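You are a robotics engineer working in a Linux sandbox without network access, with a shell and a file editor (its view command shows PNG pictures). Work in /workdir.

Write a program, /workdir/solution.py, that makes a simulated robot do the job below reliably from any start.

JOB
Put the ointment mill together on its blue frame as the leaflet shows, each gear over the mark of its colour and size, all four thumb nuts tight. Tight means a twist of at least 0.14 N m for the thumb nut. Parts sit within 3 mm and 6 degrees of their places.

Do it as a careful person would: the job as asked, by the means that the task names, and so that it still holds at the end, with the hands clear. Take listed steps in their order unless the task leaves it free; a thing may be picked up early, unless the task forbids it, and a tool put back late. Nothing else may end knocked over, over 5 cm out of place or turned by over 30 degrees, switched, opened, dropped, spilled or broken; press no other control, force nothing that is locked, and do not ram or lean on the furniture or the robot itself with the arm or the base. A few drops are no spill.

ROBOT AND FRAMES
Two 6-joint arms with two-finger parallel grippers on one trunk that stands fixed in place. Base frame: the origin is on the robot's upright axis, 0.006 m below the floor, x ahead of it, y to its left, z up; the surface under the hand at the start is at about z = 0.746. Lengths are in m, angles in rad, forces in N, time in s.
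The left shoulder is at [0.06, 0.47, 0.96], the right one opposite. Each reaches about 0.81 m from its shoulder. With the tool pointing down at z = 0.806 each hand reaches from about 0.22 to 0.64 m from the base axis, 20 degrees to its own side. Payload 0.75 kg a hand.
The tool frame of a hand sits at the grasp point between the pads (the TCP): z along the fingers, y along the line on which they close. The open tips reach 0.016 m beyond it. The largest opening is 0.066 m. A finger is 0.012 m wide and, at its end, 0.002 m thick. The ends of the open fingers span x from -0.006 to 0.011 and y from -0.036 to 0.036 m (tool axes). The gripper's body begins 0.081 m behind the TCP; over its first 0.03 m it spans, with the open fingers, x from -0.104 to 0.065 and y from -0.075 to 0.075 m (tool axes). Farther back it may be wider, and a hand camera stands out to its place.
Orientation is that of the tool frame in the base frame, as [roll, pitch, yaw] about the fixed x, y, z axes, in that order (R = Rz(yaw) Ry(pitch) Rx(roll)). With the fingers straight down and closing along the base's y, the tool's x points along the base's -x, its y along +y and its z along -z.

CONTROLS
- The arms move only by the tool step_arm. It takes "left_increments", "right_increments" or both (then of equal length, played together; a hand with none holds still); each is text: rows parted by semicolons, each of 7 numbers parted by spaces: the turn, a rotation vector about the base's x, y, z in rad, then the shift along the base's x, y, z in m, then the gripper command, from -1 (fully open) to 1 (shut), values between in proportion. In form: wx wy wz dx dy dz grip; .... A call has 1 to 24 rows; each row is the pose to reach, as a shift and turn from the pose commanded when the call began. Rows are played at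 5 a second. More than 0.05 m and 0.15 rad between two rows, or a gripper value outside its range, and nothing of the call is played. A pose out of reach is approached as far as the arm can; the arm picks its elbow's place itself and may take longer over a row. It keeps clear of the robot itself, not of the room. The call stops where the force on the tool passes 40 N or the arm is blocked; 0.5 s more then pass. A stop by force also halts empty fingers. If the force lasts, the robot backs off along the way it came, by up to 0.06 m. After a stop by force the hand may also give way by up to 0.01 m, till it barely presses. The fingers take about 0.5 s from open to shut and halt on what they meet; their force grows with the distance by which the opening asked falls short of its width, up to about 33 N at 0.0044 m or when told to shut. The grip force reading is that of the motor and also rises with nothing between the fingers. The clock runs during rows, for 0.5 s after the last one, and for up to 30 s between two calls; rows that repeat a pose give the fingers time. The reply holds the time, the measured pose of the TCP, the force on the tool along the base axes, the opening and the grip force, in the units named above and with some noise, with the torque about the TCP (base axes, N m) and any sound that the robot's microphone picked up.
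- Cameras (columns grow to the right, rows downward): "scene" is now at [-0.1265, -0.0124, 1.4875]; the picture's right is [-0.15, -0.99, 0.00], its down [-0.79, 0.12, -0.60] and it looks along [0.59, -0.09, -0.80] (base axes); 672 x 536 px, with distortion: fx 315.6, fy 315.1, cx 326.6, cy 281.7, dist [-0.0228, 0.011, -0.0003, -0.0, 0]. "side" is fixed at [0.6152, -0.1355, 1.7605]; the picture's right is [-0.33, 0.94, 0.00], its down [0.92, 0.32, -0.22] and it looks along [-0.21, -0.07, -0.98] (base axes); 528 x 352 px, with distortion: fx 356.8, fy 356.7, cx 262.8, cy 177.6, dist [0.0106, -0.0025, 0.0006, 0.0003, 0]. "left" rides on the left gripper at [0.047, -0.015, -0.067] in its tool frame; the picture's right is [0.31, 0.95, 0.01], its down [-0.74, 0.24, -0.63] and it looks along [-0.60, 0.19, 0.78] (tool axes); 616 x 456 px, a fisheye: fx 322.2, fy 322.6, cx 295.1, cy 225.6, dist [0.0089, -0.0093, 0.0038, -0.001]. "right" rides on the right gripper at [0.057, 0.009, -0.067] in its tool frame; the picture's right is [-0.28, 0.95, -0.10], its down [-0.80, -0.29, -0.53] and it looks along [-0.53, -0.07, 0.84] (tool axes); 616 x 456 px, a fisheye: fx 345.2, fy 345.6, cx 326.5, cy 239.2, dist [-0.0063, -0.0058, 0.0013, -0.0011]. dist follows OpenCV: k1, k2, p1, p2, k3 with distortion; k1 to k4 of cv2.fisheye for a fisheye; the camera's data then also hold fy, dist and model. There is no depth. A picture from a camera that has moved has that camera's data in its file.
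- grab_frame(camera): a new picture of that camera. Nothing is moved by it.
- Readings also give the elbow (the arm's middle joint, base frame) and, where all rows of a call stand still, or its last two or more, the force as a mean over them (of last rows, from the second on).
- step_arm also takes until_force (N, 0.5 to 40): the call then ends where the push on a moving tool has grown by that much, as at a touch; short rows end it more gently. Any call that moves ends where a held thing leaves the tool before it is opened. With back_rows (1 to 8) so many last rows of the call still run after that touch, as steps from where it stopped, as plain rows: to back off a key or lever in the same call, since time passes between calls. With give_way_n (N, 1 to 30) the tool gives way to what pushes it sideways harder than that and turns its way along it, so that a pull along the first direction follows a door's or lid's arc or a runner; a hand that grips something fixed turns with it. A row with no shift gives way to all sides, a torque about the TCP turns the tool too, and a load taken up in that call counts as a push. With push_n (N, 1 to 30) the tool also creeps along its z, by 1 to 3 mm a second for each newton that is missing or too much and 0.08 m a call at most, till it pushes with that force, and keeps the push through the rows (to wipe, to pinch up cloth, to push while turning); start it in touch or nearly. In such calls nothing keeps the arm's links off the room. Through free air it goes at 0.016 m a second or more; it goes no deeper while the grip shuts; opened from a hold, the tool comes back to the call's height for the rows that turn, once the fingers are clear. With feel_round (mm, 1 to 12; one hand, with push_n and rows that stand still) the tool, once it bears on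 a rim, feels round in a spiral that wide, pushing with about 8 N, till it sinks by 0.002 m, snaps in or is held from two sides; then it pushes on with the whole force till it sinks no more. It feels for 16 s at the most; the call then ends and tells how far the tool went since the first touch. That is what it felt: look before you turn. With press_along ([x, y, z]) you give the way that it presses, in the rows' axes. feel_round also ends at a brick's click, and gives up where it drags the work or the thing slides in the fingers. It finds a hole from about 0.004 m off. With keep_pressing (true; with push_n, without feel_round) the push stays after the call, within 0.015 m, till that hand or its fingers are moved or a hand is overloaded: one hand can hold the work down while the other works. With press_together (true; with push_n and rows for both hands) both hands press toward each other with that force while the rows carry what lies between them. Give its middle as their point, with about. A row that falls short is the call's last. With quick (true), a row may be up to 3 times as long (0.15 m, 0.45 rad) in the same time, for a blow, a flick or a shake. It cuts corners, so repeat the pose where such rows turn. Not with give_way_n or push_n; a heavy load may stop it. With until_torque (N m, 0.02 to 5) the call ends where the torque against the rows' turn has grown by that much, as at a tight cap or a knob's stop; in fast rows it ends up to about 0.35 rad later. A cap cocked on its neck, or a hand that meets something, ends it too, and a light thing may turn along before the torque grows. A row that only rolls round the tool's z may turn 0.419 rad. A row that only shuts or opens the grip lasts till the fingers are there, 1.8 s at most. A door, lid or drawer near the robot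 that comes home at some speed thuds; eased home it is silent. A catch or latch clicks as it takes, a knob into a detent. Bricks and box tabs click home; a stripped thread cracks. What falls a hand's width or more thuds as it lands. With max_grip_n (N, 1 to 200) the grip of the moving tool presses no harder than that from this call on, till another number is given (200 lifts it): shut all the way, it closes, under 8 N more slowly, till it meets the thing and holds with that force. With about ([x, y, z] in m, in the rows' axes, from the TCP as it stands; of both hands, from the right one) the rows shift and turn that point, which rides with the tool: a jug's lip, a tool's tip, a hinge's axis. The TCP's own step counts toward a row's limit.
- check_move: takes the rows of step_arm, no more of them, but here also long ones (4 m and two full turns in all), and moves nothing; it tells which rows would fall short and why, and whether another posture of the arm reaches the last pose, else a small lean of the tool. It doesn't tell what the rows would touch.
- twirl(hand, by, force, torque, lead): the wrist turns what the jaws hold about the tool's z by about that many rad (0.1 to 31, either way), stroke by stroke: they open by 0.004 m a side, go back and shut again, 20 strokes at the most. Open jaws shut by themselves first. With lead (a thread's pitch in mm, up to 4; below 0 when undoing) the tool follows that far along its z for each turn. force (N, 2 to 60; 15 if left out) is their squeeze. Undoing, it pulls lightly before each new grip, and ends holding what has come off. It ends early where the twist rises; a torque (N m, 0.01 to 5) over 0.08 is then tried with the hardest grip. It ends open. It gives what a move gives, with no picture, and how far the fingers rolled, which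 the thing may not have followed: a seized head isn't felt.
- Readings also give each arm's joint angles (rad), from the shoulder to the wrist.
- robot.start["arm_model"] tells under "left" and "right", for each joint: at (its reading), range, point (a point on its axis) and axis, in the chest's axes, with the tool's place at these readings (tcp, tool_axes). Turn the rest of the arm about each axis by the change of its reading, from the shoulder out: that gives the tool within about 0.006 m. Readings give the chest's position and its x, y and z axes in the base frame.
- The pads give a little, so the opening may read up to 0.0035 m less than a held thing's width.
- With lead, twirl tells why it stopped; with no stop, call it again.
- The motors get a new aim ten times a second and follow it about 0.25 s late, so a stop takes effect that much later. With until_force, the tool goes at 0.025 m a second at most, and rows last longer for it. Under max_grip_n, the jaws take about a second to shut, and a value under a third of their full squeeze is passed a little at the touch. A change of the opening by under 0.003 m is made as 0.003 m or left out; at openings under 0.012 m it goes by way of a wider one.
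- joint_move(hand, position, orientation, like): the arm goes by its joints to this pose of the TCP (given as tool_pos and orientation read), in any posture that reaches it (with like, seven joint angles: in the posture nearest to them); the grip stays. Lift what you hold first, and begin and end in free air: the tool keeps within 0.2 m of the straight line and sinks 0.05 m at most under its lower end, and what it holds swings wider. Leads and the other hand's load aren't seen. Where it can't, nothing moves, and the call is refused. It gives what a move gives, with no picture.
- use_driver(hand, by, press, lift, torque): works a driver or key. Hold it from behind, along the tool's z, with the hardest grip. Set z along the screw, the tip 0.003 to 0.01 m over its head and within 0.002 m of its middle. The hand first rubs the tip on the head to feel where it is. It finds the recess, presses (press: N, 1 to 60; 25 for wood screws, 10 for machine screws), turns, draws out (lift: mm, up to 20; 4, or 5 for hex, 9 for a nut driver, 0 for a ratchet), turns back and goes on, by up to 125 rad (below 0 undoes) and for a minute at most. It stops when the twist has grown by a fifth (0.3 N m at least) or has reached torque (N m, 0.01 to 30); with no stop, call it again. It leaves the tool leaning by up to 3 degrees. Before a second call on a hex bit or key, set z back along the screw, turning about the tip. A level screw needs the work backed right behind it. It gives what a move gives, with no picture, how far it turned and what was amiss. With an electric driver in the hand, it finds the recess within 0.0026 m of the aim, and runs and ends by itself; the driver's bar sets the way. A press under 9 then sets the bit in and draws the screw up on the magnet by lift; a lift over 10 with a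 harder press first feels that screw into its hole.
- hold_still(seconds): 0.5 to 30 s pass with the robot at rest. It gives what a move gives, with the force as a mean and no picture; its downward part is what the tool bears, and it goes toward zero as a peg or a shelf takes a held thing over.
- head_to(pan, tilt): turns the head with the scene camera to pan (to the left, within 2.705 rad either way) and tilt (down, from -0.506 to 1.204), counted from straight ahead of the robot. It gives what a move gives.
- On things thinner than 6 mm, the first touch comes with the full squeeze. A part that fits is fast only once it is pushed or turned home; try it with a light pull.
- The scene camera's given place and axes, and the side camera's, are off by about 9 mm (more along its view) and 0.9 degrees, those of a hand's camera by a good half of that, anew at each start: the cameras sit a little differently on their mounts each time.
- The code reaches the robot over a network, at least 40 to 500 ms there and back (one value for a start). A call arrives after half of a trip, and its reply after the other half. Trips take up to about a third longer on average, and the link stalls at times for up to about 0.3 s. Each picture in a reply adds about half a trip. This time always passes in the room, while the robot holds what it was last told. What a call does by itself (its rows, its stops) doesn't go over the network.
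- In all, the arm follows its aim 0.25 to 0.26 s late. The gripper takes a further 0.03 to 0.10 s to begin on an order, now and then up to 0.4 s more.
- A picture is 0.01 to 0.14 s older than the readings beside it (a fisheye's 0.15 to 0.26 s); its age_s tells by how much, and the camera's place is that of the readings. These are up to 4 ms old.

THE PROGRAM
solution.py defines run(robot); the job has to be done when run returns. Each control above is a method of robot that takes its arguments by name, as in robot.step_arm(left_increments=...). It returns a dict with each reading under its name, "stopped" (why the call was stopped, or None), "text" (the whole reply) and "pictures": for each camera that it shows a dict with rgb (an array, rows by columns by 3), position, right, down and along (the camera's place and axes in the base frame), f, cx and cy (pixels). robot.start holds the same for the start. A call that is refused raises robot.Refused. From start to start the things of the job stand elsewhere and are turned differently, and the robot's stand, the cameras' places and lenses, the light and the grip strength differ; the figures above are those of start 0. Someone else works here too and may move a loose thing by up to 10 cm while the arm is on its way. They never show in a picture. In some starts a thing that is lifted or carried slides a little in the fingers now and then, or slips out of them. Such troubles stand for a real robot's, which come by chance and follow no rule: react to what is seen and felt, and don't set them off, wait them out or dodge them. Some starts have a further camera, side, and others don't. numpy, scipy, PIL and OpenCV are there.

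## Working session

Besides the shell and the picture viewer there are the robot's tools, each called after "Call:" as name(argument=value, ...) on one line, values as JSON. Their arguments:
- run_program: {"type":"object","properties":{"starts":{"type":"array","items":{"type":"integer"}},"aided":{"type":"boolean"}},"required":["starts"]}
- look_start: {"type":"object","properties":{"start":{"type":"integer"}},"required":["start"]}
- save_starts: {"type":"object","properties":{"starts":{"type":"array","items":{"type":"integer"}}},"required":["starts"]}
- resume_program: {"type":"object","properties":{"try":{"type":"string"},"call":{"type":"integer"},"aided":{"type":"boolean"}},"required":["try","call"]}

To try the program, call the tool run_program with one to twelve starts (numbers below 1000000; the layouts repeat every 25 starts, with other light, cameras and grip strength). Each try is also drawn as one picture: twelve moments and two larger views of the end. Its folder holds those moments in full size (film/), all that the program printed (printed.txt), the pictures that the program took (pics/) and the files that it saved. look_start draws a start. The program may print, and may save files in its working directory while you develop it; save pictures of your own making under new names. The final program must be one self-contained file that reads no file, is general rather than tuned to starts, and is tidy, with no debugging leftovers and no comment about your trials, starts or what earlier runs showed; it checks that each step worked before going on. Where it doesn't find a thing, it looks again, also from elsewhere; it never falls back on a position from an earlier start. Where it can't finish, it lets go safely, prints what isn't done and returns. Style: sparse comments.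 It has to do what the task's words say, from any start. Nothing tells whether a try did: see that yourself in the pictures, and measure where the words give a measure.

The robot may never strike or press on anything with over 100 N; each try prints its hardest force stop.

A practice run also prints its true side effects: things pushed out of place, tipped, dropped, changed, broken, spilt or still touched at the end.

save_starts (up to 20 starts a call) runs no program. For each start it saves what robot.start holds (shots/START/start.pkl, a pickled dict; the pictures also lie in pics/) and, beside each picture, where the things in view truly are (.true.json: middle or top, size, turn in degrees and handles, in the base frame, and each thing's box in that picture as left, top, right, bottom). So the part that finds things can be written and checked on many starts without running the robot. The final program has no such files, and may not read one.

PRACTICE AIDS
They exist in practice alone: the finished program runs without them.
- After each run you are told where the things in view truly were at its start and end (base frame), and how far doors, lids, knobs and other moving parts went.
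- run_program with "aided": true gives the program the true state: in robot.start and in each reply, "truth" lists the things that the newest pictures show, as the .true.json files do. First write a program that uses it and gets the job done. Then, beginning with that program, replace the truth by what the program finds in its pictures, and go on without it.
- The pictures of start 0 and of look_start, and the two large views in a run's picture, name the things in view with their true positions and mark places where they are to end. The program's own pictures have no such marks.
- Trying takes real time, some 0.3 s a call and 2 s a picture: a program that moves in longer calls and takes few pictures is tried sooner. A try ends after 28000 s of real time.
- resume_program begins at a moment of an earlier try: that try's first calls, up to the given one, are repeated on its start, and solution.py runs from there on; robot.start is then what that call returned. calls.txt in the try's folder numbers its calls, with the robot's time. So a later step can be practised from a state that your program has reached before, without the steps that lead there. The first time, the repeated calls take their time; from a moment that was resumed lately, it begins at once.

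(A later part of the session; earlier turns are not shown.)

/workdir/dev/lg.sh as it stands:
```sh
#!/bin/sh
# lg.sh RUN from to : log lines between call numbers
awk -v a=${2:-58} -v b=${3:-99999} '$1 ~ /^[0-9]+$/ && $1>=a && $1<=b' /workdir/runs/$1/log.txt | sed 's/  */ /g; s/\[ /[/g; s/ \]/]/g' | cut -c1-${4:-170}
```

View /workdir/runs/021_start22/film.png

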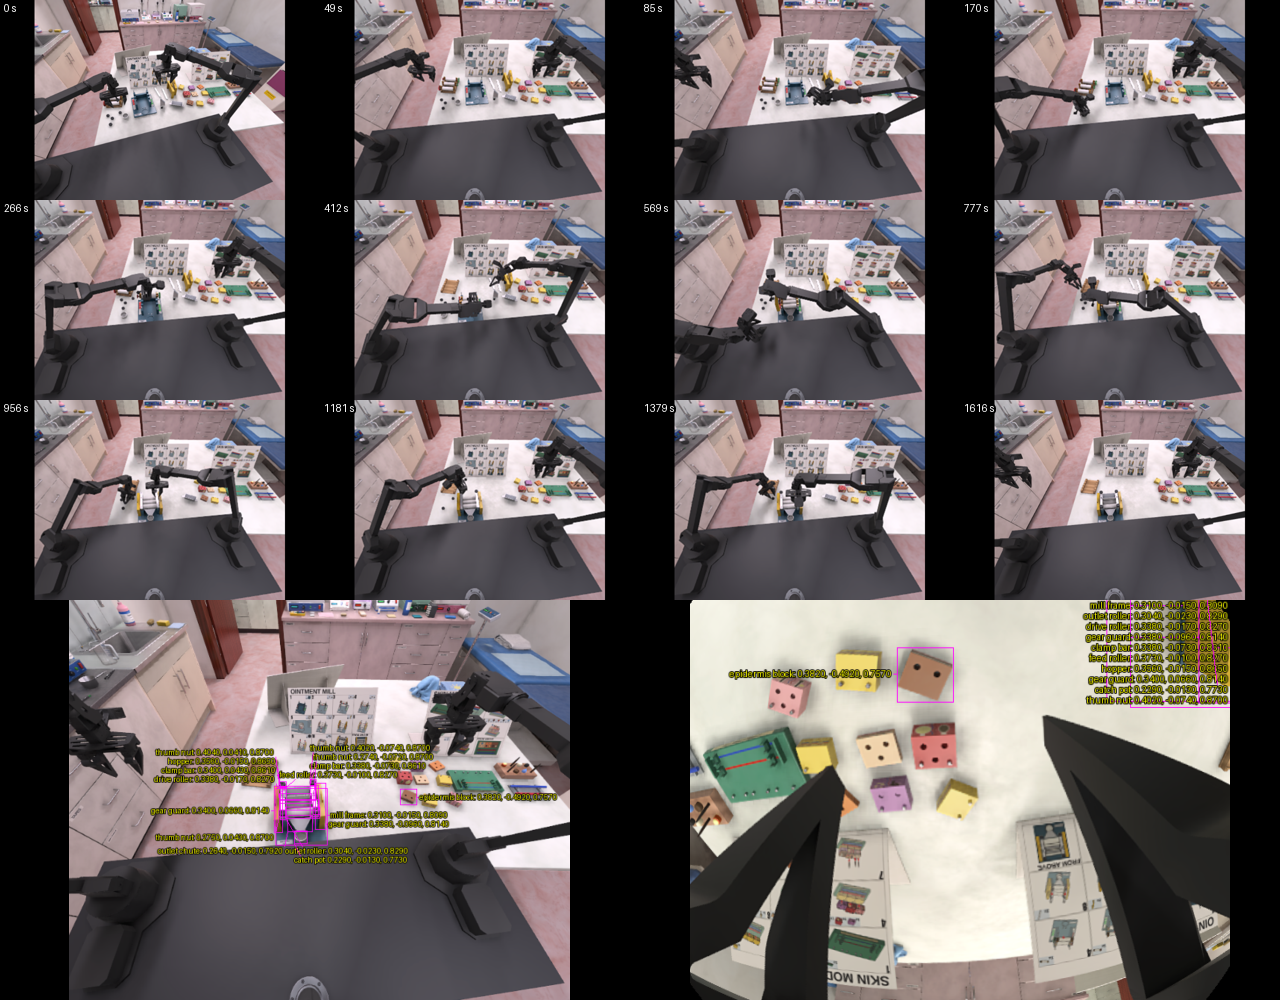

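```bash
cd /workdir && cp -r src tmp/src_021; dev/lg.sh 021_start14 150 400 190; cat runs/021_start14/printed.txt | tail -5; ls runs/021_start22 | head -50
```

```text
 150 256 =track drive roller 0.79 ['0.81/199'] moved [1.7 0.5 -1.1 -0.7 0.8 -0.7] vs truth [-0.4 -1.4 0.4] yaw -87/-86 tilt 1/0
 152 259 TROUBLE settle the left hand can't get to its place
 152 259 recover the left hand can't get to its place
 152 259 let_go left
 152 259 let_go right
 152 259 install drive roller (0,31,82,0)
 152 259 misfit drive roller 135.78 [-238.6 274.5 -45.9 -0.4 -0.4 5.6]
 152 259 =best_carry drive roller <left c0.2 lean17 drop0>
 152 259 pick drive roller <left c0.2 lean17 drop0>
 152 259 reach_for drive roller <left c0.2 lean17 drop0>
 153 261 =travel left [606.5 215.1 837.2]@19 [-1.7 1.8 9.8 0.3 0.7 -0.1]
 155 262 =track drive roller 0.81 ['0.83/193'] moved [-0.1 0. 0.1 -0.1 0.1 -0.] vs truth [0.5 -1.4 0.5] yaw -87/-86 tilt 1/0
 156 264 =settle True 1 [-1.4 -0.3 1. 0.2 -0.5 0.1] b [1 -24 5 0 -9 -3] q3 0.86
 158 265 =track drive roller 0.76 ['0.78/181'] moved [-0. -0.2 -0.2 0.2 0. 0.1] vs truth [0.5 -1.5 0.4] yaw -87/-86 tilt 1/0
 159 267 =settle True 1 [-0.3 1. -0.2 -0.3 -1.1 0.4] b [0 -23 1 0 -6 -2] q3 0.87
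 160 268 =settle False 1 [-3. 2.1 0. 0.1 -0.9 0.3] b [0 -17 -10 -1 -1 0] q3 0.87
 164 272 =settle False 4 [-1.7 0.4 -3.6 0. -0.7 -0.] b [1 -24 -13 -1 -2 0] q3 0.84
 164 272 TROUBLE reach_for the left hand's fingers don't get to their place
 164 272 recover the left hand's fingers don't get to their place
 164 272 let_go left
 164 272 let_go right
 164 272 install drive roller (0,31,82,0)
 164 272 misfit drive roller 135.73 [-238.4 274.5 -45.9 -0.5 -0.4 5.6]
 164 272 =best_carry drive roller <left c0.2 lean17 drop0>
 164 272 pick drive roller <left c0.2 lean17 drop0>
 164 272 reach_for drive roller <left c0.2 lean17 drop0>
 165 274 =travel left [606.5 215. 837.2]@19 [-9.7 3.3 4.5 0.6 1.5 -0.2]
 167 276 =track drive roller 0.80 ['0.83/199'] moved [0. -0.1 -0. -0.2 -0. -0.1] vs truth [0.6 -1.6 0.3] yaw -87/-86 tilt 1/0
 170 280 =settle True 3 [1.1 -0.3 0.8 0. 0.8 0.2] b [0 -17 -16 1 0 -1] q3 0.81
 172 281 =track drive roller 0.78 ['0.80/177'] moved [0.1 0.1 -0.2 0.1 -0. 0.1] vs truth [0.6 -1.5 0.2] yaw -87/-86 tilt 1/0
 174 283 =settle True 2 [1. 0. -0.9 0.2 0.4 -0.] b [0 -17 -16 -2 5 0] q3 0.82
 175 284 =settle False 1 [-1.3 0.4 -2.4 0.7 0.7 -0.] b [1 -20 -12 -3 -1 1] q3 0.81
 176 286 =settle True 1 [-0.3 -0.3 0.4 0.1 0.4 -0.1] b [1 -22 -9 -3 -6 1] q3 0.80
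 177 287 =set_grip left 0.00 34.70
 180 290 =track drive roller 0.67 ['0.70/164'] moved [0.1 -0.4 -0.5 -0.2 -0.2 0.] vs truth [0.2 -1.8 -0.8] yaw -86/-86 tilt 3/2
 180 290 fit_in drive roller (0,31,82,0)
 182 295 =travel right [330. -450. 1060.]@0 [0.8 1.8 0.3 0.5 1.3 -0.1]
 184 302 =travel left [334.6 -12.4 873.2]@16 [-3. 3.4 12.4 1. 0.7 -0.3]
 184 302 =vantage right [362.7 -175.7 925.1]@152
 185 305 =travel right [362.7 -175.7 925.1]@152 [-1.1 0.4 4.5 -0.3 0.3 0.1]
 188 306 =follow_mill True ['0.75/761'] [0.4 0.2 -0.3 0.1 -0.1 0.1] [0.6 -0.4 0.1 -0. 0. -0.] vs truth [-1.2 0.5 0.9] yaw -92/-92 tilt 0/0
 188 306 =track drive roller 0.69 ['0.71/233'] moved [0. -0. -0. 0. -0.1 0.] vs truth [-1.1 -0.2 0.7] yaw -92/-92 tilt 1/1
 188 306 insert drive roller . (left,right)
 192 312 =settle True 4 [0.2 0.9 -1. 0.9 1. 0.] b [0 -21 -19 3 -3 -5] q3 1.12
 195 313 =follow_mill True ['0.76/706'] [0.2 -0.2 0.5 0. -0.1 0.] [-0. -0.1 0.1 0. 0. 0.] vs truth [-1.2 0.4 1.] yaw -92/-92 tilt 0/0
 195 313 =track drive roller 0.72 ['0.74/277'] moved [0. 0. 0. -0. -0.3 -0.] vs truth [-1.4 0.5 -0.4] yaw -92/-92 tilt 1/1
 196 315 =settle True 1 [0.3 0.2 -1.4 0.7 0.9 0.2] b [0 -22 -19 3 -2 -3] q3 1.12
 207 328 =sink 11 [0.2 -0.9 -0.3 1.1 0.4 -0.2] Fz 10.70
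 210 329 =follow_mill True ['0.75/664'] [0.1 -0.1 -0.3 0.1 -0. -0.] [0.1 -0.2 -0. -0. 0. -0.] vs truth [-1.1 0.1 1.] yaw -92/-92 tilt 0/0
 210 329 =track drive roller 0.75 ['0.76/292'] moved [0. 0.2 0.2 -1.3 -0.8 -0.3] vs truth [-1.6 0.4 0.4] yaw -93/-92 tilt 0/1
 210 329 misfit drive roller 0.24 [0.6 0.1 0.1 0.4 -0.2 -0.4]
 210 329 release drive roller frame [337.4 -12. 824.7]@-92
 212 333 =set_grip left 44.63 44.60
 216 335 =follow_mill True ['0.74/791'] [-0.1 0.5 0. 0.1 -0. 0.] [-0.1 0.2 0. -0. 0. 0.] vs truth [-1.3 0.3 1.] yaw -92/-92 tilt 0/0
 216 335 =track drive roller 0.78 ['0.80/327'] moved [0.1 -0.7 0.1 -0.2 0.1 -0.4] vs truth [-1.7 0.5 0.5] yaw -92/-92 tilt 0/0
 216 335 misfit drive roller 0.26 [0.7 0.1 0.1 -0.1 -0.2 -0.4]
 216 335 install feed roller (0,68,82,0)
 216 335 misfit feed roller 95.58 [-226.8 114.6 -44.9 0.3 0. 5.9]
 216 335 =best_carry feed roller <left c3.5 lean24 drop14>
 216 335 pick feed roller <left c3.5 lean24 drop14>
 216 335 reach_for feed roller <left c3.5 lean24 drop14>
 217 343 =travel left [510.4 212.6 838.9]@-155 [-1.9 1.6 6.8 0.4 0.4 -0.3]
 219 344 =track feed roller 0.82 ['0.85/144'] moved [-1.6 0.6 -0.6 0. 0.5 0.5] vs truth [0.2 -0.1 0.2] yaw -86/-85 tilt 0/0
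 220 346 =settle True 1 [0.3 -1.8 1.8 0.2 -0.1 0.] b [0 -18 -6 -2 -2 -1] q3 1.07
 222 347 =track feed roller 0.76 ['0.79/139'] moved [-0. 0. -0.3 -0. 0.1 0.1] vs truth [0.2 -0.1 -0.] yaw -86/-85 tilt 0/0
 224 350 =settle True 2 [0.6 -0.7 0.1 0.4 0.3 -0.2] b [1 -18 -7 -2 3 -2] q3 1.07
 225 351 =settle False 1 [1.8 0.2 0.7 0.3 0.3 0.2] b [0 -21 0 -3 -3 2] q3 1.09
 227 353 =settle True 2 [0.7 -0.2 0.3 0.6 0.7 -0.2] b [0 -17 -3 -4 2 2] q3 1.09
 228 354 =set_grip left 0.00 35.00
 231 357 =track feed roller 0.70 ['0.73/128'] moved [0.1 -0.4 -0.1 -0.7 -0.8 0.4] vs truth [0.8 -0.4 -0.2] yaw -86/-85 tilt 3/3
 231 357 fit_in feed roller (0,68,82,0)
 232 360 !! step_arm stopped in row 5 (left hand): the held thing left the tool; the commanded pose is now the measured one
 232 360 TROUBLE travel the feed roller is not where it was
 232 360 recover the feed roller is not where it was
 232 360 let_go left
 233 361 =set_grip left 43.63 44.00
 234 363 let_go right
 234 363 regain feed roller
 234 363 search_table .
 236 367 =travel left [390.2 282.2 994.2]@-30 [-0.2 -0.1 -2.6 0.9 1.4 0.]
 239 373 =travel left [464.7 378.4 964.6]@7 [-0.6 -1.8 5.3 0.3 0.6 -0.1]
 243 382 =travel left [314.1 156.1 952.8]@-67 [-0.5 1. 5. 0.4 0.5 -0.1]
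 245 383 =track feed roller 0.00 ['0.18/393', 'p0.12'] moved [0. 0. -0. 0. 0. -0.] vs truth [39.4 90.8 19.2] yaw 18/-76 tilt 0/90
 245 383 =track feed roller 0.00 ['0.27/500', 'p0.15'] moved [0. 0. -0. -0. -0. 0.] vs truth [12.8 -5.1 19.2] yaw -58/-76 tilt 0/90
 245 383 =track feed roller 0.00 ['0.16/712', 'p0.05'] moved [0. 0. -0. 0. 0. 0.] vs truth [89.2 -13.5 19.2] yaw -156/-76 tilt 0/90
 245 383 =track feed roller 0.00 ['0.32/430', 'p0.11'] moved [0. 0. -0. -0. 0. -0.] vs truth [20.6 26. 19.2] yaw -80/-76 tilt 0/90
 245 383 =track feed roller 0.00 ['0.21/417', 'p0.12'] moved [0. 0. -0. -0. -0. -0.] vs truth [49.3 116.3 19.2] yaw 13/-76 tilt 0/90
 245 383 =track feed roller 0.00 ['0.22/710', 'p0.05'] moved [0. 0. -0. 0. 0. 0.] vs truth [84.2 -38.5 19.2] yaw -156/-76 tilt 0/90
 245 383 =track feed roller 0.00 ['0.16/540', 'p0.15'] moved [0. 0. -0. 0. -0. -0.] vs truth [30.5 12.8 19.2] yaw -36/-76 tilt 0/90
 245 383 =track feed roller 0.00 ['0.18/557', 'p0.25'] moved [0. 0. -0. 0. 0. 0.] vs truth [74.1 88.2 19.2] yaw 0/-76 tilt 0/90
 245 383 =track feed roller 0.00 ['0.16/599', 'p0.24'] moved [0. 0. -0. 0. 0. 0.] vs truth [55.2 22.3 19.2] yaw -31/-76 tilt 0/90
 245 383 =track feed roller 0.00 ['0.15/469', 'p0.36'] moved [0. 0. -0. 0. -0. 0.] vs truth [39.1 48.8 19.2] yaw -4/-76 tilt 0/90
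 245 383 =track feed roller 0.00 ['0.26/458', 'p0.07'] moved [0. -0. -0. -0. -0. 0.] vs truth [24.1 143.8 19.2] yaw -4/-76 tilt 0/90
 245 383 =track feed roller 0.00 ['0.19/626', 'p0.10'] moved [0. 0. -0. 0. -0. 0.] vs truth [59.1 37.6 19.2] yaw 4/-76 tilt 0/90
 245 383 =track feed roller 0.00 ['0.15/697', 'p0.06'] moved [0. 0. -0. 0. -0. 0.] vs truth [102.9 8.5 19.2] yaw -138/-76 tilt 0/90
 245 383 =track feed roller 0.00 ['0.16/701', 'p0.06'] moved [0. 0. -0. -0. -0. 0.] vs truth [93.6 22.5 19.2] yaw -147/-76 tilt 0/90
 245 383 =track feed roller 0.00 ['0.18/653', 'p0.05'] moved [0. 0. -0. 0. -0. -0.] vs truth [144.3 -59.2 19.2] yaw -107/-76 tilt 0/90
 245 383 =track feed roller 0.00 ['0.17/686', 'p0.06'] moved [0. 0. -0. -0. -0. 0.] vs truth [55.9 -11.7 19.2] yaw -40/-76 tilt 0/90
 245 383 =find feed roller
 246 390 =travel left [490.2 305. 994.2]@-30 [-3.4 2. 1.6 0.5 1. 0.]
 249 396 =travel left [564.7 401.2 964.6]@7 [-3.7 1.1 3.5 0.3 1.3 0.1]
 253 405 =travel left [414.1 178.9 952.8]@-67 [0.1 0.7 -4.2 1.2 1.3 0.3]
 255 406 =track feed roller 0.00 ['0.18/608', 'p0.04'] moved [0. -0. 0. -0. 0. -0.] vs truth [200. -71.3 19.2] yaw -76/-76 tilt 0/90
 255 406 =track feed roller 0.00 ['0.27/595', 'p0.18'] moved [0. -0. 0. 0. 0. 0.] vs truth [169.4 -71.3 19.2] yaw -160/-76 tilt 0/90
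 255 406 =track feed roller 0.00 ['0.15/550', 'p0.33'] moved [0. 0. -0. 0. -0. -0.] vs truth [113.9 18.3 19.2] yaw -67/-76 tilt 0/90
 255 406 =track feed roller 0.00 ['0.19/453', 'p0.59'] moved [0. 0. -0. 0. 0. -0.] vs truth [114.4 48.5 19.2] yaw -71/-76 tilt 0/90
 255 406 =track feed roller 0.00 ['0.28/394', 'p0.10'] moved [0. -0. -0. -0. 0. 0.] vs truth [232.5 -91.1 19.2] yaw -93/-76 tilt 0/90
 255 406 =track feed roller 0.00 ['0.21/628', 'p0.05'] moved [0. -0. 0. 0. -0. 0.] vs truth [128.3 -49.1 19.2] yaw -142/-76 tilt 0/90
 255 406 =track feed roller 0.00 ['0.20/604', 'p0.04'] moved [0. 0. -0. -0. 0. 0.] vs truth [250.2 -49.9 19.2] yaw -31/-76 tilt 0/90
 255 406 =track feed roller 0.00 ['0.17/654', 'p0.06'] moved [0. 0. -0. 0. 0. 0.] vs truth [149.2 44.3 19.2] yaw -156/-76 tilt 0/90
 255 406 =track feed roller 0.00 ['0.69/491', 'p0.08'] moved [0. -0. 0. 0. -0. 0.] vs truth [228.1 13.1 19.2] yaw 98/-76 tilt 0/90
 255 406 =track feed roller 0.00 ['0.22/663', 'p0.06'] moved [0. 0. -0. -0. 0. 0.] vs truth [165.4 8.1 19.2] yaw -116/-76 tilt 0/90
 255 406 =track feed roller 0.00 ['0.23/657', 'p0.06'] moved [0. 0. -0. 0. 0. -0.] vs truth [186.5 32.5 19.2] yaw -124/-76 tilt 0/90
 255 406 =track feed roller 0.00 ['0.19/649', 'p0.04'] moved [0. 0. -0. 0. 0. 0.] vs truth [249.7 9. 19.2] yaw -22/-76 tilt 0/90
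 255 406 =track feed roller 0.00 ['0.17/640', 'p0.06'] moved [0. 0. -0. 0. -0. 0.] vs truth [204.6 43.1 19.2] yaw -164/-76 tilt 0/90
 255 406 =track feed roller 0.00 ['0.23/627', 'p0.05'] moved [0. -0. 0. 0. 0. 0.] vs truth [246.3 35.5 19.2] yaw 44/-76 tilt 0/90
 255 406 =track feed roller 0.00 ['0.21/544', 'p0.06'] moved [0. 0. -0. 0. -0. -0.] vs truth [203.9 9.8 19.2] yaw -151/-76 tilt 0/90
 255 406 =track feed roller 0.00 ['0.23/650', 'p0.05'] moved [0. -0. 0. 0. 0. 0.] vs truth [226.3 35.5 19.2] yaw 44/-76 tilt 0/90
 255 406 =find feed roller
 256 412 =travel left [322.6 256.5 936.9]@-15 [-1.2 -0.7 -2.7 0.9 0.8 0.3]
 259 417 =travel left [165.8 270. 952.8]@-97 [-0.2 -0.5 0.4 0.6 0.4 0.2]
 263 425 =travel left [283.5 391.8 964.6]@22 [-4.6 -0.4 -3.4 0.2 1.5 -0.2]
 265 426 =track feed roller 0.00 ['0.41/669', 'p0.29'] moved [0. -0. -0. 0. 0. 0.] vs truth [0. 3.7 19.2] yaw -76/-76 tilt 0/90
 265 426 =track feed roller 0.00 ['0.28/725', 'p0.07'] moved [0. -0. -0. 0. 0. 0.] vs truth [54.2 -30.7 19.2] yaw -156/-76 tilt 0/90
 265 426 =track feed roller 0.00 ['0.22/685', 'p0.48'] moved [0. -0. -0. -0. -0. 0.] vs truth [44.5 43.4 19.2] yaw -18/-76 tilt 0/90
 265 426 =track feed roller 0.00 ['0.23/669', 'p0.25'] moved [0. -0. -0. -0. 0. -0.] vs truth [44.2 74.8 19.2] yaw 9/-76 tilt 0/90
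 265 426 =track feed roller 0.00 ['0.25/613', 'p0.47'] moved [0. 0. -0. 0. 0. 0.] vs truth [21.8 12. 19.2] yaw -49/-76 tilt 0/90
 265 426 =track feed roller 0.00 ['0.21/692', 'p0.09'] moved [-0. -0. -0. 0. -0. -0.] vs truth [44.9 97.4 19.2] yaw 27/-76 tilt 0/90
 265 426 =track feed roller 0.00 ['0.19/655', 'p0.09'] moved [-0. -0. 0. 0. 0. -0.] vs truth [30.9 110.9 19.2] yaw 40/-76 tilt 0/90
 265 426 =track feed roller 0.00 ['0.15/664', 'p0.08'] moved [0. -0. 0. -0. -0. 0.] vs truth [27.8 129.3 19.2] yaw 58/-76 tilt 0/90
 265 426 =track feed roller 0.00 ['0.16/650', 'p0.04'] moved [-0. -0. 0. -0. -0. -0.] vs truth [19.2 162.2 19.2] yaw -9/-76 tilt 0/90
 265 426 =track feed roller 0.00 ['0.17/699', 'p0.09'] moved [0. -0. -0. -0. -0. -0.] vs truth [0. 138.3 19.2] yaw 76/-76 tilt 0/90
 265 426 =track feed roller 0.00 ['0.16/568', 'p0.21'] moved [-0. -0. -0. 0. -0. -0.] vs truth [-64. 129.1 19.2] yaw 120/-76 tilt 0/90
 265 426 =track feed roller 0.00 ['0.34/502', 'p0.11'] moved [0. 0. -0. -0. -0. 0.] vs truth [136.2 143.9 19.2] yaw -84/-76 tilt 0/90
 265 426 =track feed roller 0.00 ['0.31/650', 'p0.25'] moved [0. -0. -0. 0. 0. -0.] vs truth [164.8 104.5 19.2] yaw 169/-76 tilt 0/90
 265 426 =track feed roller 0.00 ['0.17/521', 'p0.09'] moved [-0. -0. -0. -0. -0. -0.] vs truth [-55.8 172.2 19.2] yaw -9/-76 tilt 0/90
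 265 426 =track feed roller 0.00 ['0.17/667', 'p0.08'] moved [0. -0. 0. 0. -0. 0.] vs truth [-44. 134.1 19.2] yaw 120/-76 tilt 0/90
 265 426 =track feed roller 0.00 ['0.24/705', 'p0.06'] moved [0. -0. -0. -0. -0. 0.] vs truth [73.6 -29.6 19.2] yaw -147/-76 tilt 0/90
 265 426 =find feed roller
 266 434 =travel left [447.3 109.8 965.8]@-30 [-3.1 2.3 3.2 0.8 1.2 -0.1]
 269 440 =travel left [414.1 -41.1 952.8]@-67 [-0.8 6. 4.8 1.1 0.7 -0.1]
 273 449 =travel left [564.7 181.2 964.6]@7 [-1. 0.3 -7.9 1.1 2.1 -0.1]
 275 450 =find feed roller
 276 455 =travel left [250.2 85. 994.2]@-30 [0.8 -1. -3.5 1.1 0.7 -0.3]
 279 460 =travel left [165.8 50. 952.8]@-97 [-0.1 1.5 -4.9 1.7 0.5 0.]
 283 469 =travel left [345.3 46.9 936.4]@67 [-1.2 4.6 2.8 1. 0.7 0.2]
 285 470 =track feed roller 0.00 ['0.27/462', 'p0.29'] moved [-0. 0. 0. -0. 0. -0.] vs truth [51. -125.9 19.2] yaw 120/-76 tilt 0/90
 285 470 =track feed roller 0.00 ['0.25/615', 'p0.25'] moved [0. 0. -0. -0. 0. -0.] vs truth [74.9 -63.1 19.2] yaw -173/-76 tilt 0/90
 285 470 =track feed roller 0.00 ['0.20/637', 'p0.33'] moved [0. -0. -0. 0. 0. 0.] vs truth [79.2 -40.7 19.2] yaw -156/-76 tilt 0/90
 285 470 =track feed roller 0.00 ['0.20/613', 'p0.07'] moved [-0. 0. 0. 0. 0. 0.] vs truth [15.6 -98.6 19.2] yaw 36/-76 tilt 0/90
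 285 470 =track feed roller 0.00 ['0.21/533', 'p0.24'] moved [-0. 0. 0. 0. 0. 0.] vs truth [32.3 -90.4 19.2] yaw 53/-76 tilt 0/90
 285 470 =track feed roller 0.00 ['0.26/459', 'p0.11'] moved [0. 0. 0. 0. -0. 0.] vs truth [21.5 -130.5 19.2] yaw 124/-76 tilt 0/90
 285 470 =track feed roller 0.00 ['0.25/456', 'p0.06'] moved [0. -0. -0. -0. 0. 0.] vs truth [122.5 -86.1 19.2] yaw -93/-76 tilt 0/90
 285 470 =track feed roller 0.00 ['0.30/355', 'p0.08'] moved [0. 0. -0. -0. 0. -0.] vs truth [-102.5 -71.1 19.2] yaw -93/-76 tilt 0/90
 285 470 =track feed roller 0.00 ['0.23/545', 'p0.12'] moved [0. -0. -0. 0. 0. -0.] vs truth [106. -67.1 19.2] yaw -120/-76 tilt 0/90
 285 470 =track feed roller 0.00 ['0.22/480', 'p0.09'] moved [0. 0. -0. 0. 0. 0.] vs truth [-50.3 -91. 19.2] yaw -22/-76 tilt 0/90
 285 470 =track feed roller 0.00 ['0.27/409', 'p0.20'] moved [0. -0. -0. 0. -0. -0.] vs truth [89.7 -107. 19.2] yaw 22/-76 tilt 0/90
 285 470 =track feed roller 0.00 ['0.22/248', 'p0.25'] moved [0. -0. -0. 0. 0. 0.] vs truth [144.5 -176.6 19.2] yaw -18/-76 tilt 0/90
 285 470 =track feed roller 0.00 ['0.09/262', 'p0.33'] moved [0. -0. -0. 0. -0. -0.] vs truth [139.5 -121.4 19.2] yaw 18/-76 tilt 0/90
 285 470 =track feed roller 0.00 ['0.24/660', 'p0.06'] moved [-0. 0. 0. 0. 0. 0.] vs truth [29.3 -52.2 19.2] yaw -13/-76 tilt 0/90
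 285 470 =track feed roller 0.00 ['0.21/630', 'p0.06'] moved [0. -0. -0. 0. 0. -0.] vs truth [-35.1 -107.6 19.2] yaw 27/-76 tilt 0/90
 285 470 =track feed roller 0.00 ['0.23/357', 'p0.08'] moved [0. 0. -0. -0. 0. 0.] vs truth [-87.2 -67.3 19.2] yaw -58/-76 tilt 0/90
 285 470 =find feed roller
 286 476 =travel right [484.7 -276.8 988.]@30 [-1.7 1. 3.2 -0.5 1. 0.3]
 289 482 =travel right [578.9 -362.9 963.]@-7 [-2.3 0.1 5.9 -0.2 1.2 0.6]
 293 490 =travel left [330. 450. 1060.]@0 [3.3 -0.8 -0.8 0. 0.9 -0.3]
 295 497 =travel right [407.7 -129.8 943.7]@67 [0.6 2.1 -2.7 -2.1 1.3 0.3]
 297 498 =track feed roller 0.00 ['0.24/313', 'p0.17'] moved [-0. -0. -0. 0. -0. 0.] vs truth [129.2 -442.8 19.2] yaw -9/-76 tilt 0/90
 297 498 =track feed roller 0.00 ['0.15/527', 'p0.08'] moved [-0. -0. 0. -0. -0. 0.] vs truth [220.6 -436.8 19.2] yaw 80/-76 tilt 0/90
 297 498 =track feed roller 0.00 ['0.28/343', 'p0.11'] moved [-0. 0. -0. 0. -0. -0.] vs truth [189.1 -473.4 19.2] yaw -4/-76 tilt 0/90
 297 498 =track feed roller 0.00 ['0.19/423', 'p0.07'] moved [-0. -0. -0. -0. -0. -0.] vs truth [125.6 -399.4 19.2] yaw -36/-76 tilt 0/90
 297 498 =track feed roller 0.00 ['0.13/531', 'p0.15'] moved [-0. -0. 0. -0. 0. 0.] vs truth [188.9 -431.3 19.2] yaw 67/-76 tilt 0/90
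 297 498 =track feed roller 0.00 ['0.45/273', 'p0.07'] moved [-0. 0. -0. 0. -0. 0.] vs truth [209.2 -497.8 19.2] yaw -9/-76 tilt 0/90
 297 498 =track feed roller 0.00 ['0.20/327', 'p0.25'] moved [-0. -0. -0. 0. 0. 0.] vs truth [134.1 -469. 19.2] yaw 0/-76 tilt 0/90
 297 498 =track feed roller 0.00 ['0.20/322', 'p0.10'] moved [-0. -0. -0. -0. -0. -0.] vs truth [114.1 -424.6 19.2] yaw 4/-76 tilt 0/90
 297 498 =track feed roller 0.00 ['0.22/279', 'p0.08'] moved [-0. -0. -0. -0. -0. -0.] vs truth [124.5 -511.4 19.2] yaw 18/-76 tilt 0/90
 297 498 =track feed roller 0.00 ['0.29/543', 'p0.07'] moved [0. -0. 0. 0. -0. -0.] vs truth [219.2 -452.8 19.2] yaw -9/-76 tilt 0/90
 297 498 =track feed roller 0.00 ['0.22/221', 'p0.36'] moved [-0. -0. -0. 0. 0. 0.] vs truth [114.1 -494. 19.2] yaw 0/-76 tilt 0/90
 297 498 =track feed roller 0.00 ['0.22/237', 'p0.24'] moved [-0. -0. -0. -0. -0. -0.] vs truth [109.5 -521.4 19.2] yaw 18/-76 tilt 0/90
 297 498 =track feed roller 0.00 ['0.20/434', 'p0.22'] moved [-0. -0. -0. -0. -0. 0.] vs truth [238.6 -478.4 19.2] yaw 147/-76 tilt 0/90
 297 498 =track feed roller 0.00 ['0.17/351', 'p0.11'] moved [-0. -0. -0. -0. 0. -0.] vs truth [163.3 -481. 19.2] yaw 62/-76 tilt 0/90
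 297 498 =track feed roller 0.00 ['0.35/284', 'p0.12'] moved [-0. -0. -0. -0. -0. 0.] vs truth [194.9 -494.9 19.2] yaw 173/-76 tilt 0/90
 297 498 =track feed roller 0.00 ['0.15/549', 'p0.11'] moved [-0. -0. -0. 0. 0. 0.] vs truth [238.7 -421.7 19.2] yaw 102/-76 tilt 0/90
 297 498 =find feed roller
 298 505 =travel right [320.9 -232.8 933.7]@30 [0.6 3.2 0.6 -0.7 0.6 0.6]
 301 510 =travel right [155.6 -225.3 943.7]@97 [0.9 0. 4.5 -1.3 0.2 -0.2]
 305 519 =travel right [338.9 -362.9 963.]@-7 [-3.4 2. 1.8 -0.2 0.8 0.7]
 307 520 =track feed roller 0.00 ['0.18/631', 'p0.04'] moved [0. -0. 0. -0. 0. -0.] vs truth [49.3 -470.8 19.2] yaw 13/-76 tilt 0/90
 307 520 =track feed roller 0.00 ['0.20/631', 'p0.04'] moved [0. -0. 0. -0. 0. -0.] vs truth [44.3 -450.8 19.2] yaw 13/-76 tilt 0/90
 307 520 =track feed roller 0.00 ['0.22/545', 'p0.07'] moved [0. -0. 0. -0. 0. 0.] vs truth [87.3 -412.6 19.2] yaw -53/-76 tilt 0/90
 307 520 =track feed roller 0.00 ['0.25/483', 'p0.04'] moved [0. -0. 0. 0. 0. 0.] vs truth [54.2 -502.8 19.2] yaw -9/-76 tilt 0/90
 307 520 =track feed roller 0.00 ['0.20/566', 'p0.04'] moved [0. -0. 0. 0. 0. 0.] vs truth [29.7 -412. 19.2] yaw 22/-76 tilt 0/90
 307 520 =track feed roller 0.00 ['0.17/656', 'p0.06'] moved [0. -0. 0. -0. 0. 0.] vs truth [35. -491.7 19.2] yaw 76/-76 tilt 0/90
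 307 520 =track feed roller 0.00 ['0.25/535', 'p0.04'] moved [0. -0. 0. -0. 0. 0.] vs truth [52.4 -529.8 19.2] yaw 133/-76 tilt 0/90
 307 520 =track feed roller 0.00 ['0.22/404', 'p0.09'] moved [-0. -0. 0. -0. -0. 0.] vs truth [-65.8 -535.2 19.2] yaw 9/-76 tilt 0/90
 307 520 =track feed roller 0.00 ['0.14/589', 'p0.06'] moved [0. -0. 0. -0. 0. -0.] vs truth [57.8 -407.3 19.2] yaw -58/-76 tilt 0/90
 307 520 =track feed roller 0.00 ['0.30/325', 'p0.22'] moved [0. -0. 0. -0. 0. -0.] vs truth [84.9 -532.6 19.2] yaw 27/-76 tilt 0/90
 307 520 =track feed roller 0.00 ['0.19/622', 'p0.04'] moved [0. -0. 0. 0. -0. 0.] vs truth [13.9 -441.3 19.2] yaw 67/-76 tilt 0/90
 307 520 =track feed roller 0.00 ['0.33/454', 'p0.06'] moved [0. -0. 0. 0. 0. 0.] vs truth [111.8 -546.9 19.2] yaw 89/-76 tilt 0/90
 307 520 =track feed roller 0.00 ['0.17/466', 'p0.06'] moved [-0. -0. 0. -0. -0. 0.] vs truth [-78. -405.2 19.2] yaw 129/-76 tilt 0/90
 307 520 =track feed roller 0.00 ['0.21/443', 'p0.10'] moved [-0. 0. 0. -0. -0. 0.] vs truth [-35.6 -531.5 19.2] yaw -71/-76 tilt 0/90
 307 520 =track feed roller 0.00 ['0.22/660', 'p0.04'] moved [0. -0. 0. -0. 0. 0.] vs truth [-2.5 -426.9 19.2] yaw 93/-76 tilt 0/90
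 307 520 =track feed roller 0.00 ['0.21/341', 'p0.10'] moved [-0. -0. 0. -0. -0. 0.] vs truth [-108.2 -411.1 19.2] yaw -89/-76 tilt 0/90
 307 520 =find feed roller
 308 527 =travel right [555. -418.9 935.8]@158 [-3.6 1.5 5.6 0.3 0.8 0.7]
 311 532 =travel right [497.6 -560.5 963.]@-37 [0.7 1.6 -0.4 0.4 1.3 0.5]
 315 540 =travel right [407.7 -349.8 943.7]@67 [1.1 -0.9 2.5 -1. 1.5 0.]
 317 541 =track feed roller 0.00 ['0.18/611', 'p0.06'] moved [0. 0. 0. -0. -0. -0.] vs truth [247.5 -676.1 19.2] yaw -93/-76 tilt 0/90
 317 541 =track feed roller 0.00 ['0.17/537', 'p0.12'] moved [0. 0. 0. 0. -0. 0.] vs truth [238.1 -646.1 19.2] yaw -98/-76 tilt 0/90
 317 541 =track feed roller 0.00 ['0.17/629', 'p0.11'] moved [0. 0. 0. -0. -0. 0.] vs truth [255. -661.3 19.2] yaw -76/-76 tilt 0/90
 317 541 =track feed roller 0.00 ['0.26/350', 'p0.48'] moved [-0. -0. 0. -0. -0. 0.] vs truth [156.8 -691.1 19.2] yaw -89/-76 tilt 0/90
 317 541 =track feed roller 0.00 ['0.26/346', 'p0.10'] moved [-0. 0. 0. -0. 0. -0.] vs truth [151.2 -756.9 19.2] yaw 84/-76 tilt 0/90
 317 541 =track feed roller 0.00 ['0.24/390', 'p0.59'] moved [-0. -0. 0. -0. -0. -0.] vs truth [124.4 -741.7 19.2] yaw 160/-76 tilt 0/90
 317 541 =track feed roller 0.00 ['0.16/455', 'p0.47'] moved [0. 0. 0. -0. -0. 0.] vs truth [244.9 -576.6 19.2] yaw -111/-76 tilt 0/90
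 317 541 =track feed roller 0.00 ['0.17/569', 'p0.10'] moved [-0. 0. 0. 0. -0. 0.] vs truth [214.5 -681.6 19.2] yaw -18/-76 tilt 0/90
 317 541 =track feed roller 0.00 ['0.18/429', 'p0.07'] moved [-0. -0. 0. 0. -0. 0.] vs truth [249.2 -550.2 19.2] yaw 9/-76 tilt 0/90
 317 541 =track feed roller 0.00 ['0.20/280', 'p0.33'] moved [-0. -0. 0. -0. 0. -0.] vs truth [178.3 -566. 19.2] yaw 62/-76 tilt 0/90
 317 541 =track feed roller 0.00 ['0.21/322', 'p0.12'] moved [-0. -0. 0. -0. -0. 0.] vs truth [192.3 -575.4 19.2] yaw 53/-76 tilt 0/90
 317 541 =track feed roller 0.00 ['0.27/493', 'p0.06'] moved [0. 0. 0. 0. 0. -0.] vs truth [168.7 -666.3 19.2] yaw -102/-76 tilt 0/90
 317 541 =track feed roller 0.00 ['0.21/406', 'p0.29'] moved [-0. 0. 0. -0. 0. 0.] vs truth [229.5 -761.4 19.2] yaw 18/-76 tilt 0/90
 317 541 =track feed roller 0.00 ['0.22/458', 'p0.13'] moved [-0. -0. 0. -0. 0. -0.] vs truth [226.2 -746.9 19.2] yaw 84/-76 tilt 0/90
 317 541 =track feed roller 0.00 ['0.15/224', 'p0.18'] moved [-0. -0. 0. 0. -0. 0.] vs truth [119.2 -550.2 19.2] yaw 9/-76 tilt 0/90
 317 541 =track feed roller 0.00 ['0.18/199', 'p0.55'] moved [-0. -0. 0. 0. 0. 0.] vs truth [110.2 -533.1 19.2] yaw 31/-76 tilt 0/90
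 317 541 =find feed roller
 318 548 =travel right [302.9 -463.2 1011.]@30 [-1.8 1.3 -0.1 0.1 1.1 0.5]
 321 553 =travel right [282.2 -518. 992.1]@-62 [0.1 2.1 4.3 0.3 0.8 0.8]
 325 561 =travel right [207.1 -372.5 977.7]@92 [0.6 3.4 5.9 -0.6 0.1 0.3]
 327 562 =track feed roller 0.00 ['0.22/705', 'p0.08'] moved [0. 0. 0. -0. -0. 0.] vs truth [65.4 -626.9 19.2] yaw -116/-76 tilt 0/90
 327 562 =track feed roller 0.00 ['0.23/573', 'p0.11'] moved [0. 0. 0. -0. 0. 0.] vs truth [89.9 -566.4 19.2] yaw 111/-76 tilt 0/90
 327 562 =track feed roller 0.00 ['0.26/578', 'p0.09'] moved [0. 0. 0. -0. 0. -0.] vs truth [76. -580.9 19.2] yaw 120/-76 tilt 0/90
 327 562 =track feed roller 0.00 ['0.26/618', 'p0.25'] moved [0. 0. 0. 0. 0. 0.] vs truth [99.4 -666.3 19.2] yaw -160/-76 tilt 0/90
 327 562 =track feed roller 0.00 ['0.26/408', 'p0.20'] moved [0. -0. 0. 0. 0. -0.] vs truth [130.6 -686.2 19.2] yaw -80/-76 tilt 0/90
 327 562 =track feed roller 0.00 ['0.23/338', 'p0.10'] moved [-0. -0. 0. 0. -0. -0.] vs truth [59.3 -522.2 19.2] yaw -13/-76 tilt 0/90
 327 562 =track feed roller 0.00 ['0.26/368', 'p0.13'] moved [0. -0. 0. 0. 0. -0.] vs truth [99.6 -736.1 19.2] yaw 164/-76 tilt 0/90
 327 562 =track feed roller 0.00 ['0.34/318', 'p0.22'] moved [0. -0. 0. 0. 0. -0.] vs truth [150.6 -711.2 19.2] yaw -80/-76 tilt 0/90
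 327 562 =track feed roller 0.00 ['0.22/471', 'p0.14'] moved [0. 0. 0. -0. -0. 0.] vs truth [31.8 -523. 19.2] yaw -49/-76 tilt 0/90
 327 562 =track feed roller 0.00 ['0.27/455', 'p0.29'] moved [0. -0. 0. -0. -0. 0.] vs truth [148.9 -576.3 19.2] yaw 67/-76 tilt 0/90
 327 562 =track feed roller 0.00 ['0.29/440', 'p0.23'] moved [0. -0. 0. -0. -0. -0.] vs truth [130.4 -711.9 19.2] yaw -116/-76 tilt 0/90
 327 562 =track feed roller 0.00 ['0.13/505', 'p0.08'] moved [-0. 0. 0. 0. -0. -0.] vs truth [-55.3 -732. 19.2] yaw 22/-76 tilt 0/90
 327 562 =track feed roller 0.00 ['0.31/494', 'p0.43'] moved [0. -0. 0. -0. 0. 0.] vs truth [104.3 -706.4 19.2] yaw -107/-76 tilt 0/90
 327 562 =track feed roller 0.00 ['0.29/397', 'p0.17'] moved [0. -0. 0. 0. 0. 0.] vs truth [135. -561.7 19.2] yaw 76/-76 tilt 0/90
 327 562 =track feed roller 0.00 ['0.19/451', 'p0.08'] moved [-0. -0. 0. 0. 0. -0.] vs truth [-80.4 -536.9 19.2] yaw -164/-76 tilt 0/90
 327 562 =track feed roller 0.00 ['0.23/620', 'p0.44'] moved [0. 0. 0. -0. 0. -0.] vs truth [77.9 -668.7 19.2] yaw -138/-76 tilt 0/90
 327 562 =find feed roller
 327 562 TROUBLE search_table a feed roller is not to be found
 327 562 recover a feed roller is not to be found
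 327 562 let_go left
 327 562 let_go right
 327 562 install feed roller (0,68,82,0)
 327 562 return_cradle
 327 562 Traceback (most recent call last):
seat, parts[0].T).T) < 1:
                   ~~~~~^^^
IndexError: list index out of range

calls 327 wall 564 cpu 84
calls.txt
ck_0078_g.pkl
ck_0154_g.pkl
ck_0208_complete0.pkl
ck_0258_complete1.pkl
ck_0331_complete2.pkl
ck_0373_complete3.pkl
ck_0415_complete4.pkl
ck_0638_complete5.pkl
ck_0681_complete6.pkl
ck_0734_complete7.pkl
ck_0780_complete8.pkl
ck_0887_complete9.pkl
ck_0986_complete10.pkl
ck_1090_complete11.pkl
ck_1217_complete12.pkl
ck_1261_complete13.pkl
ck_1270_build.pkl
end.pkl
film
film.png
log.txt
moves.txt
ov
pics
printed.txt
raw
solution.py
st
```

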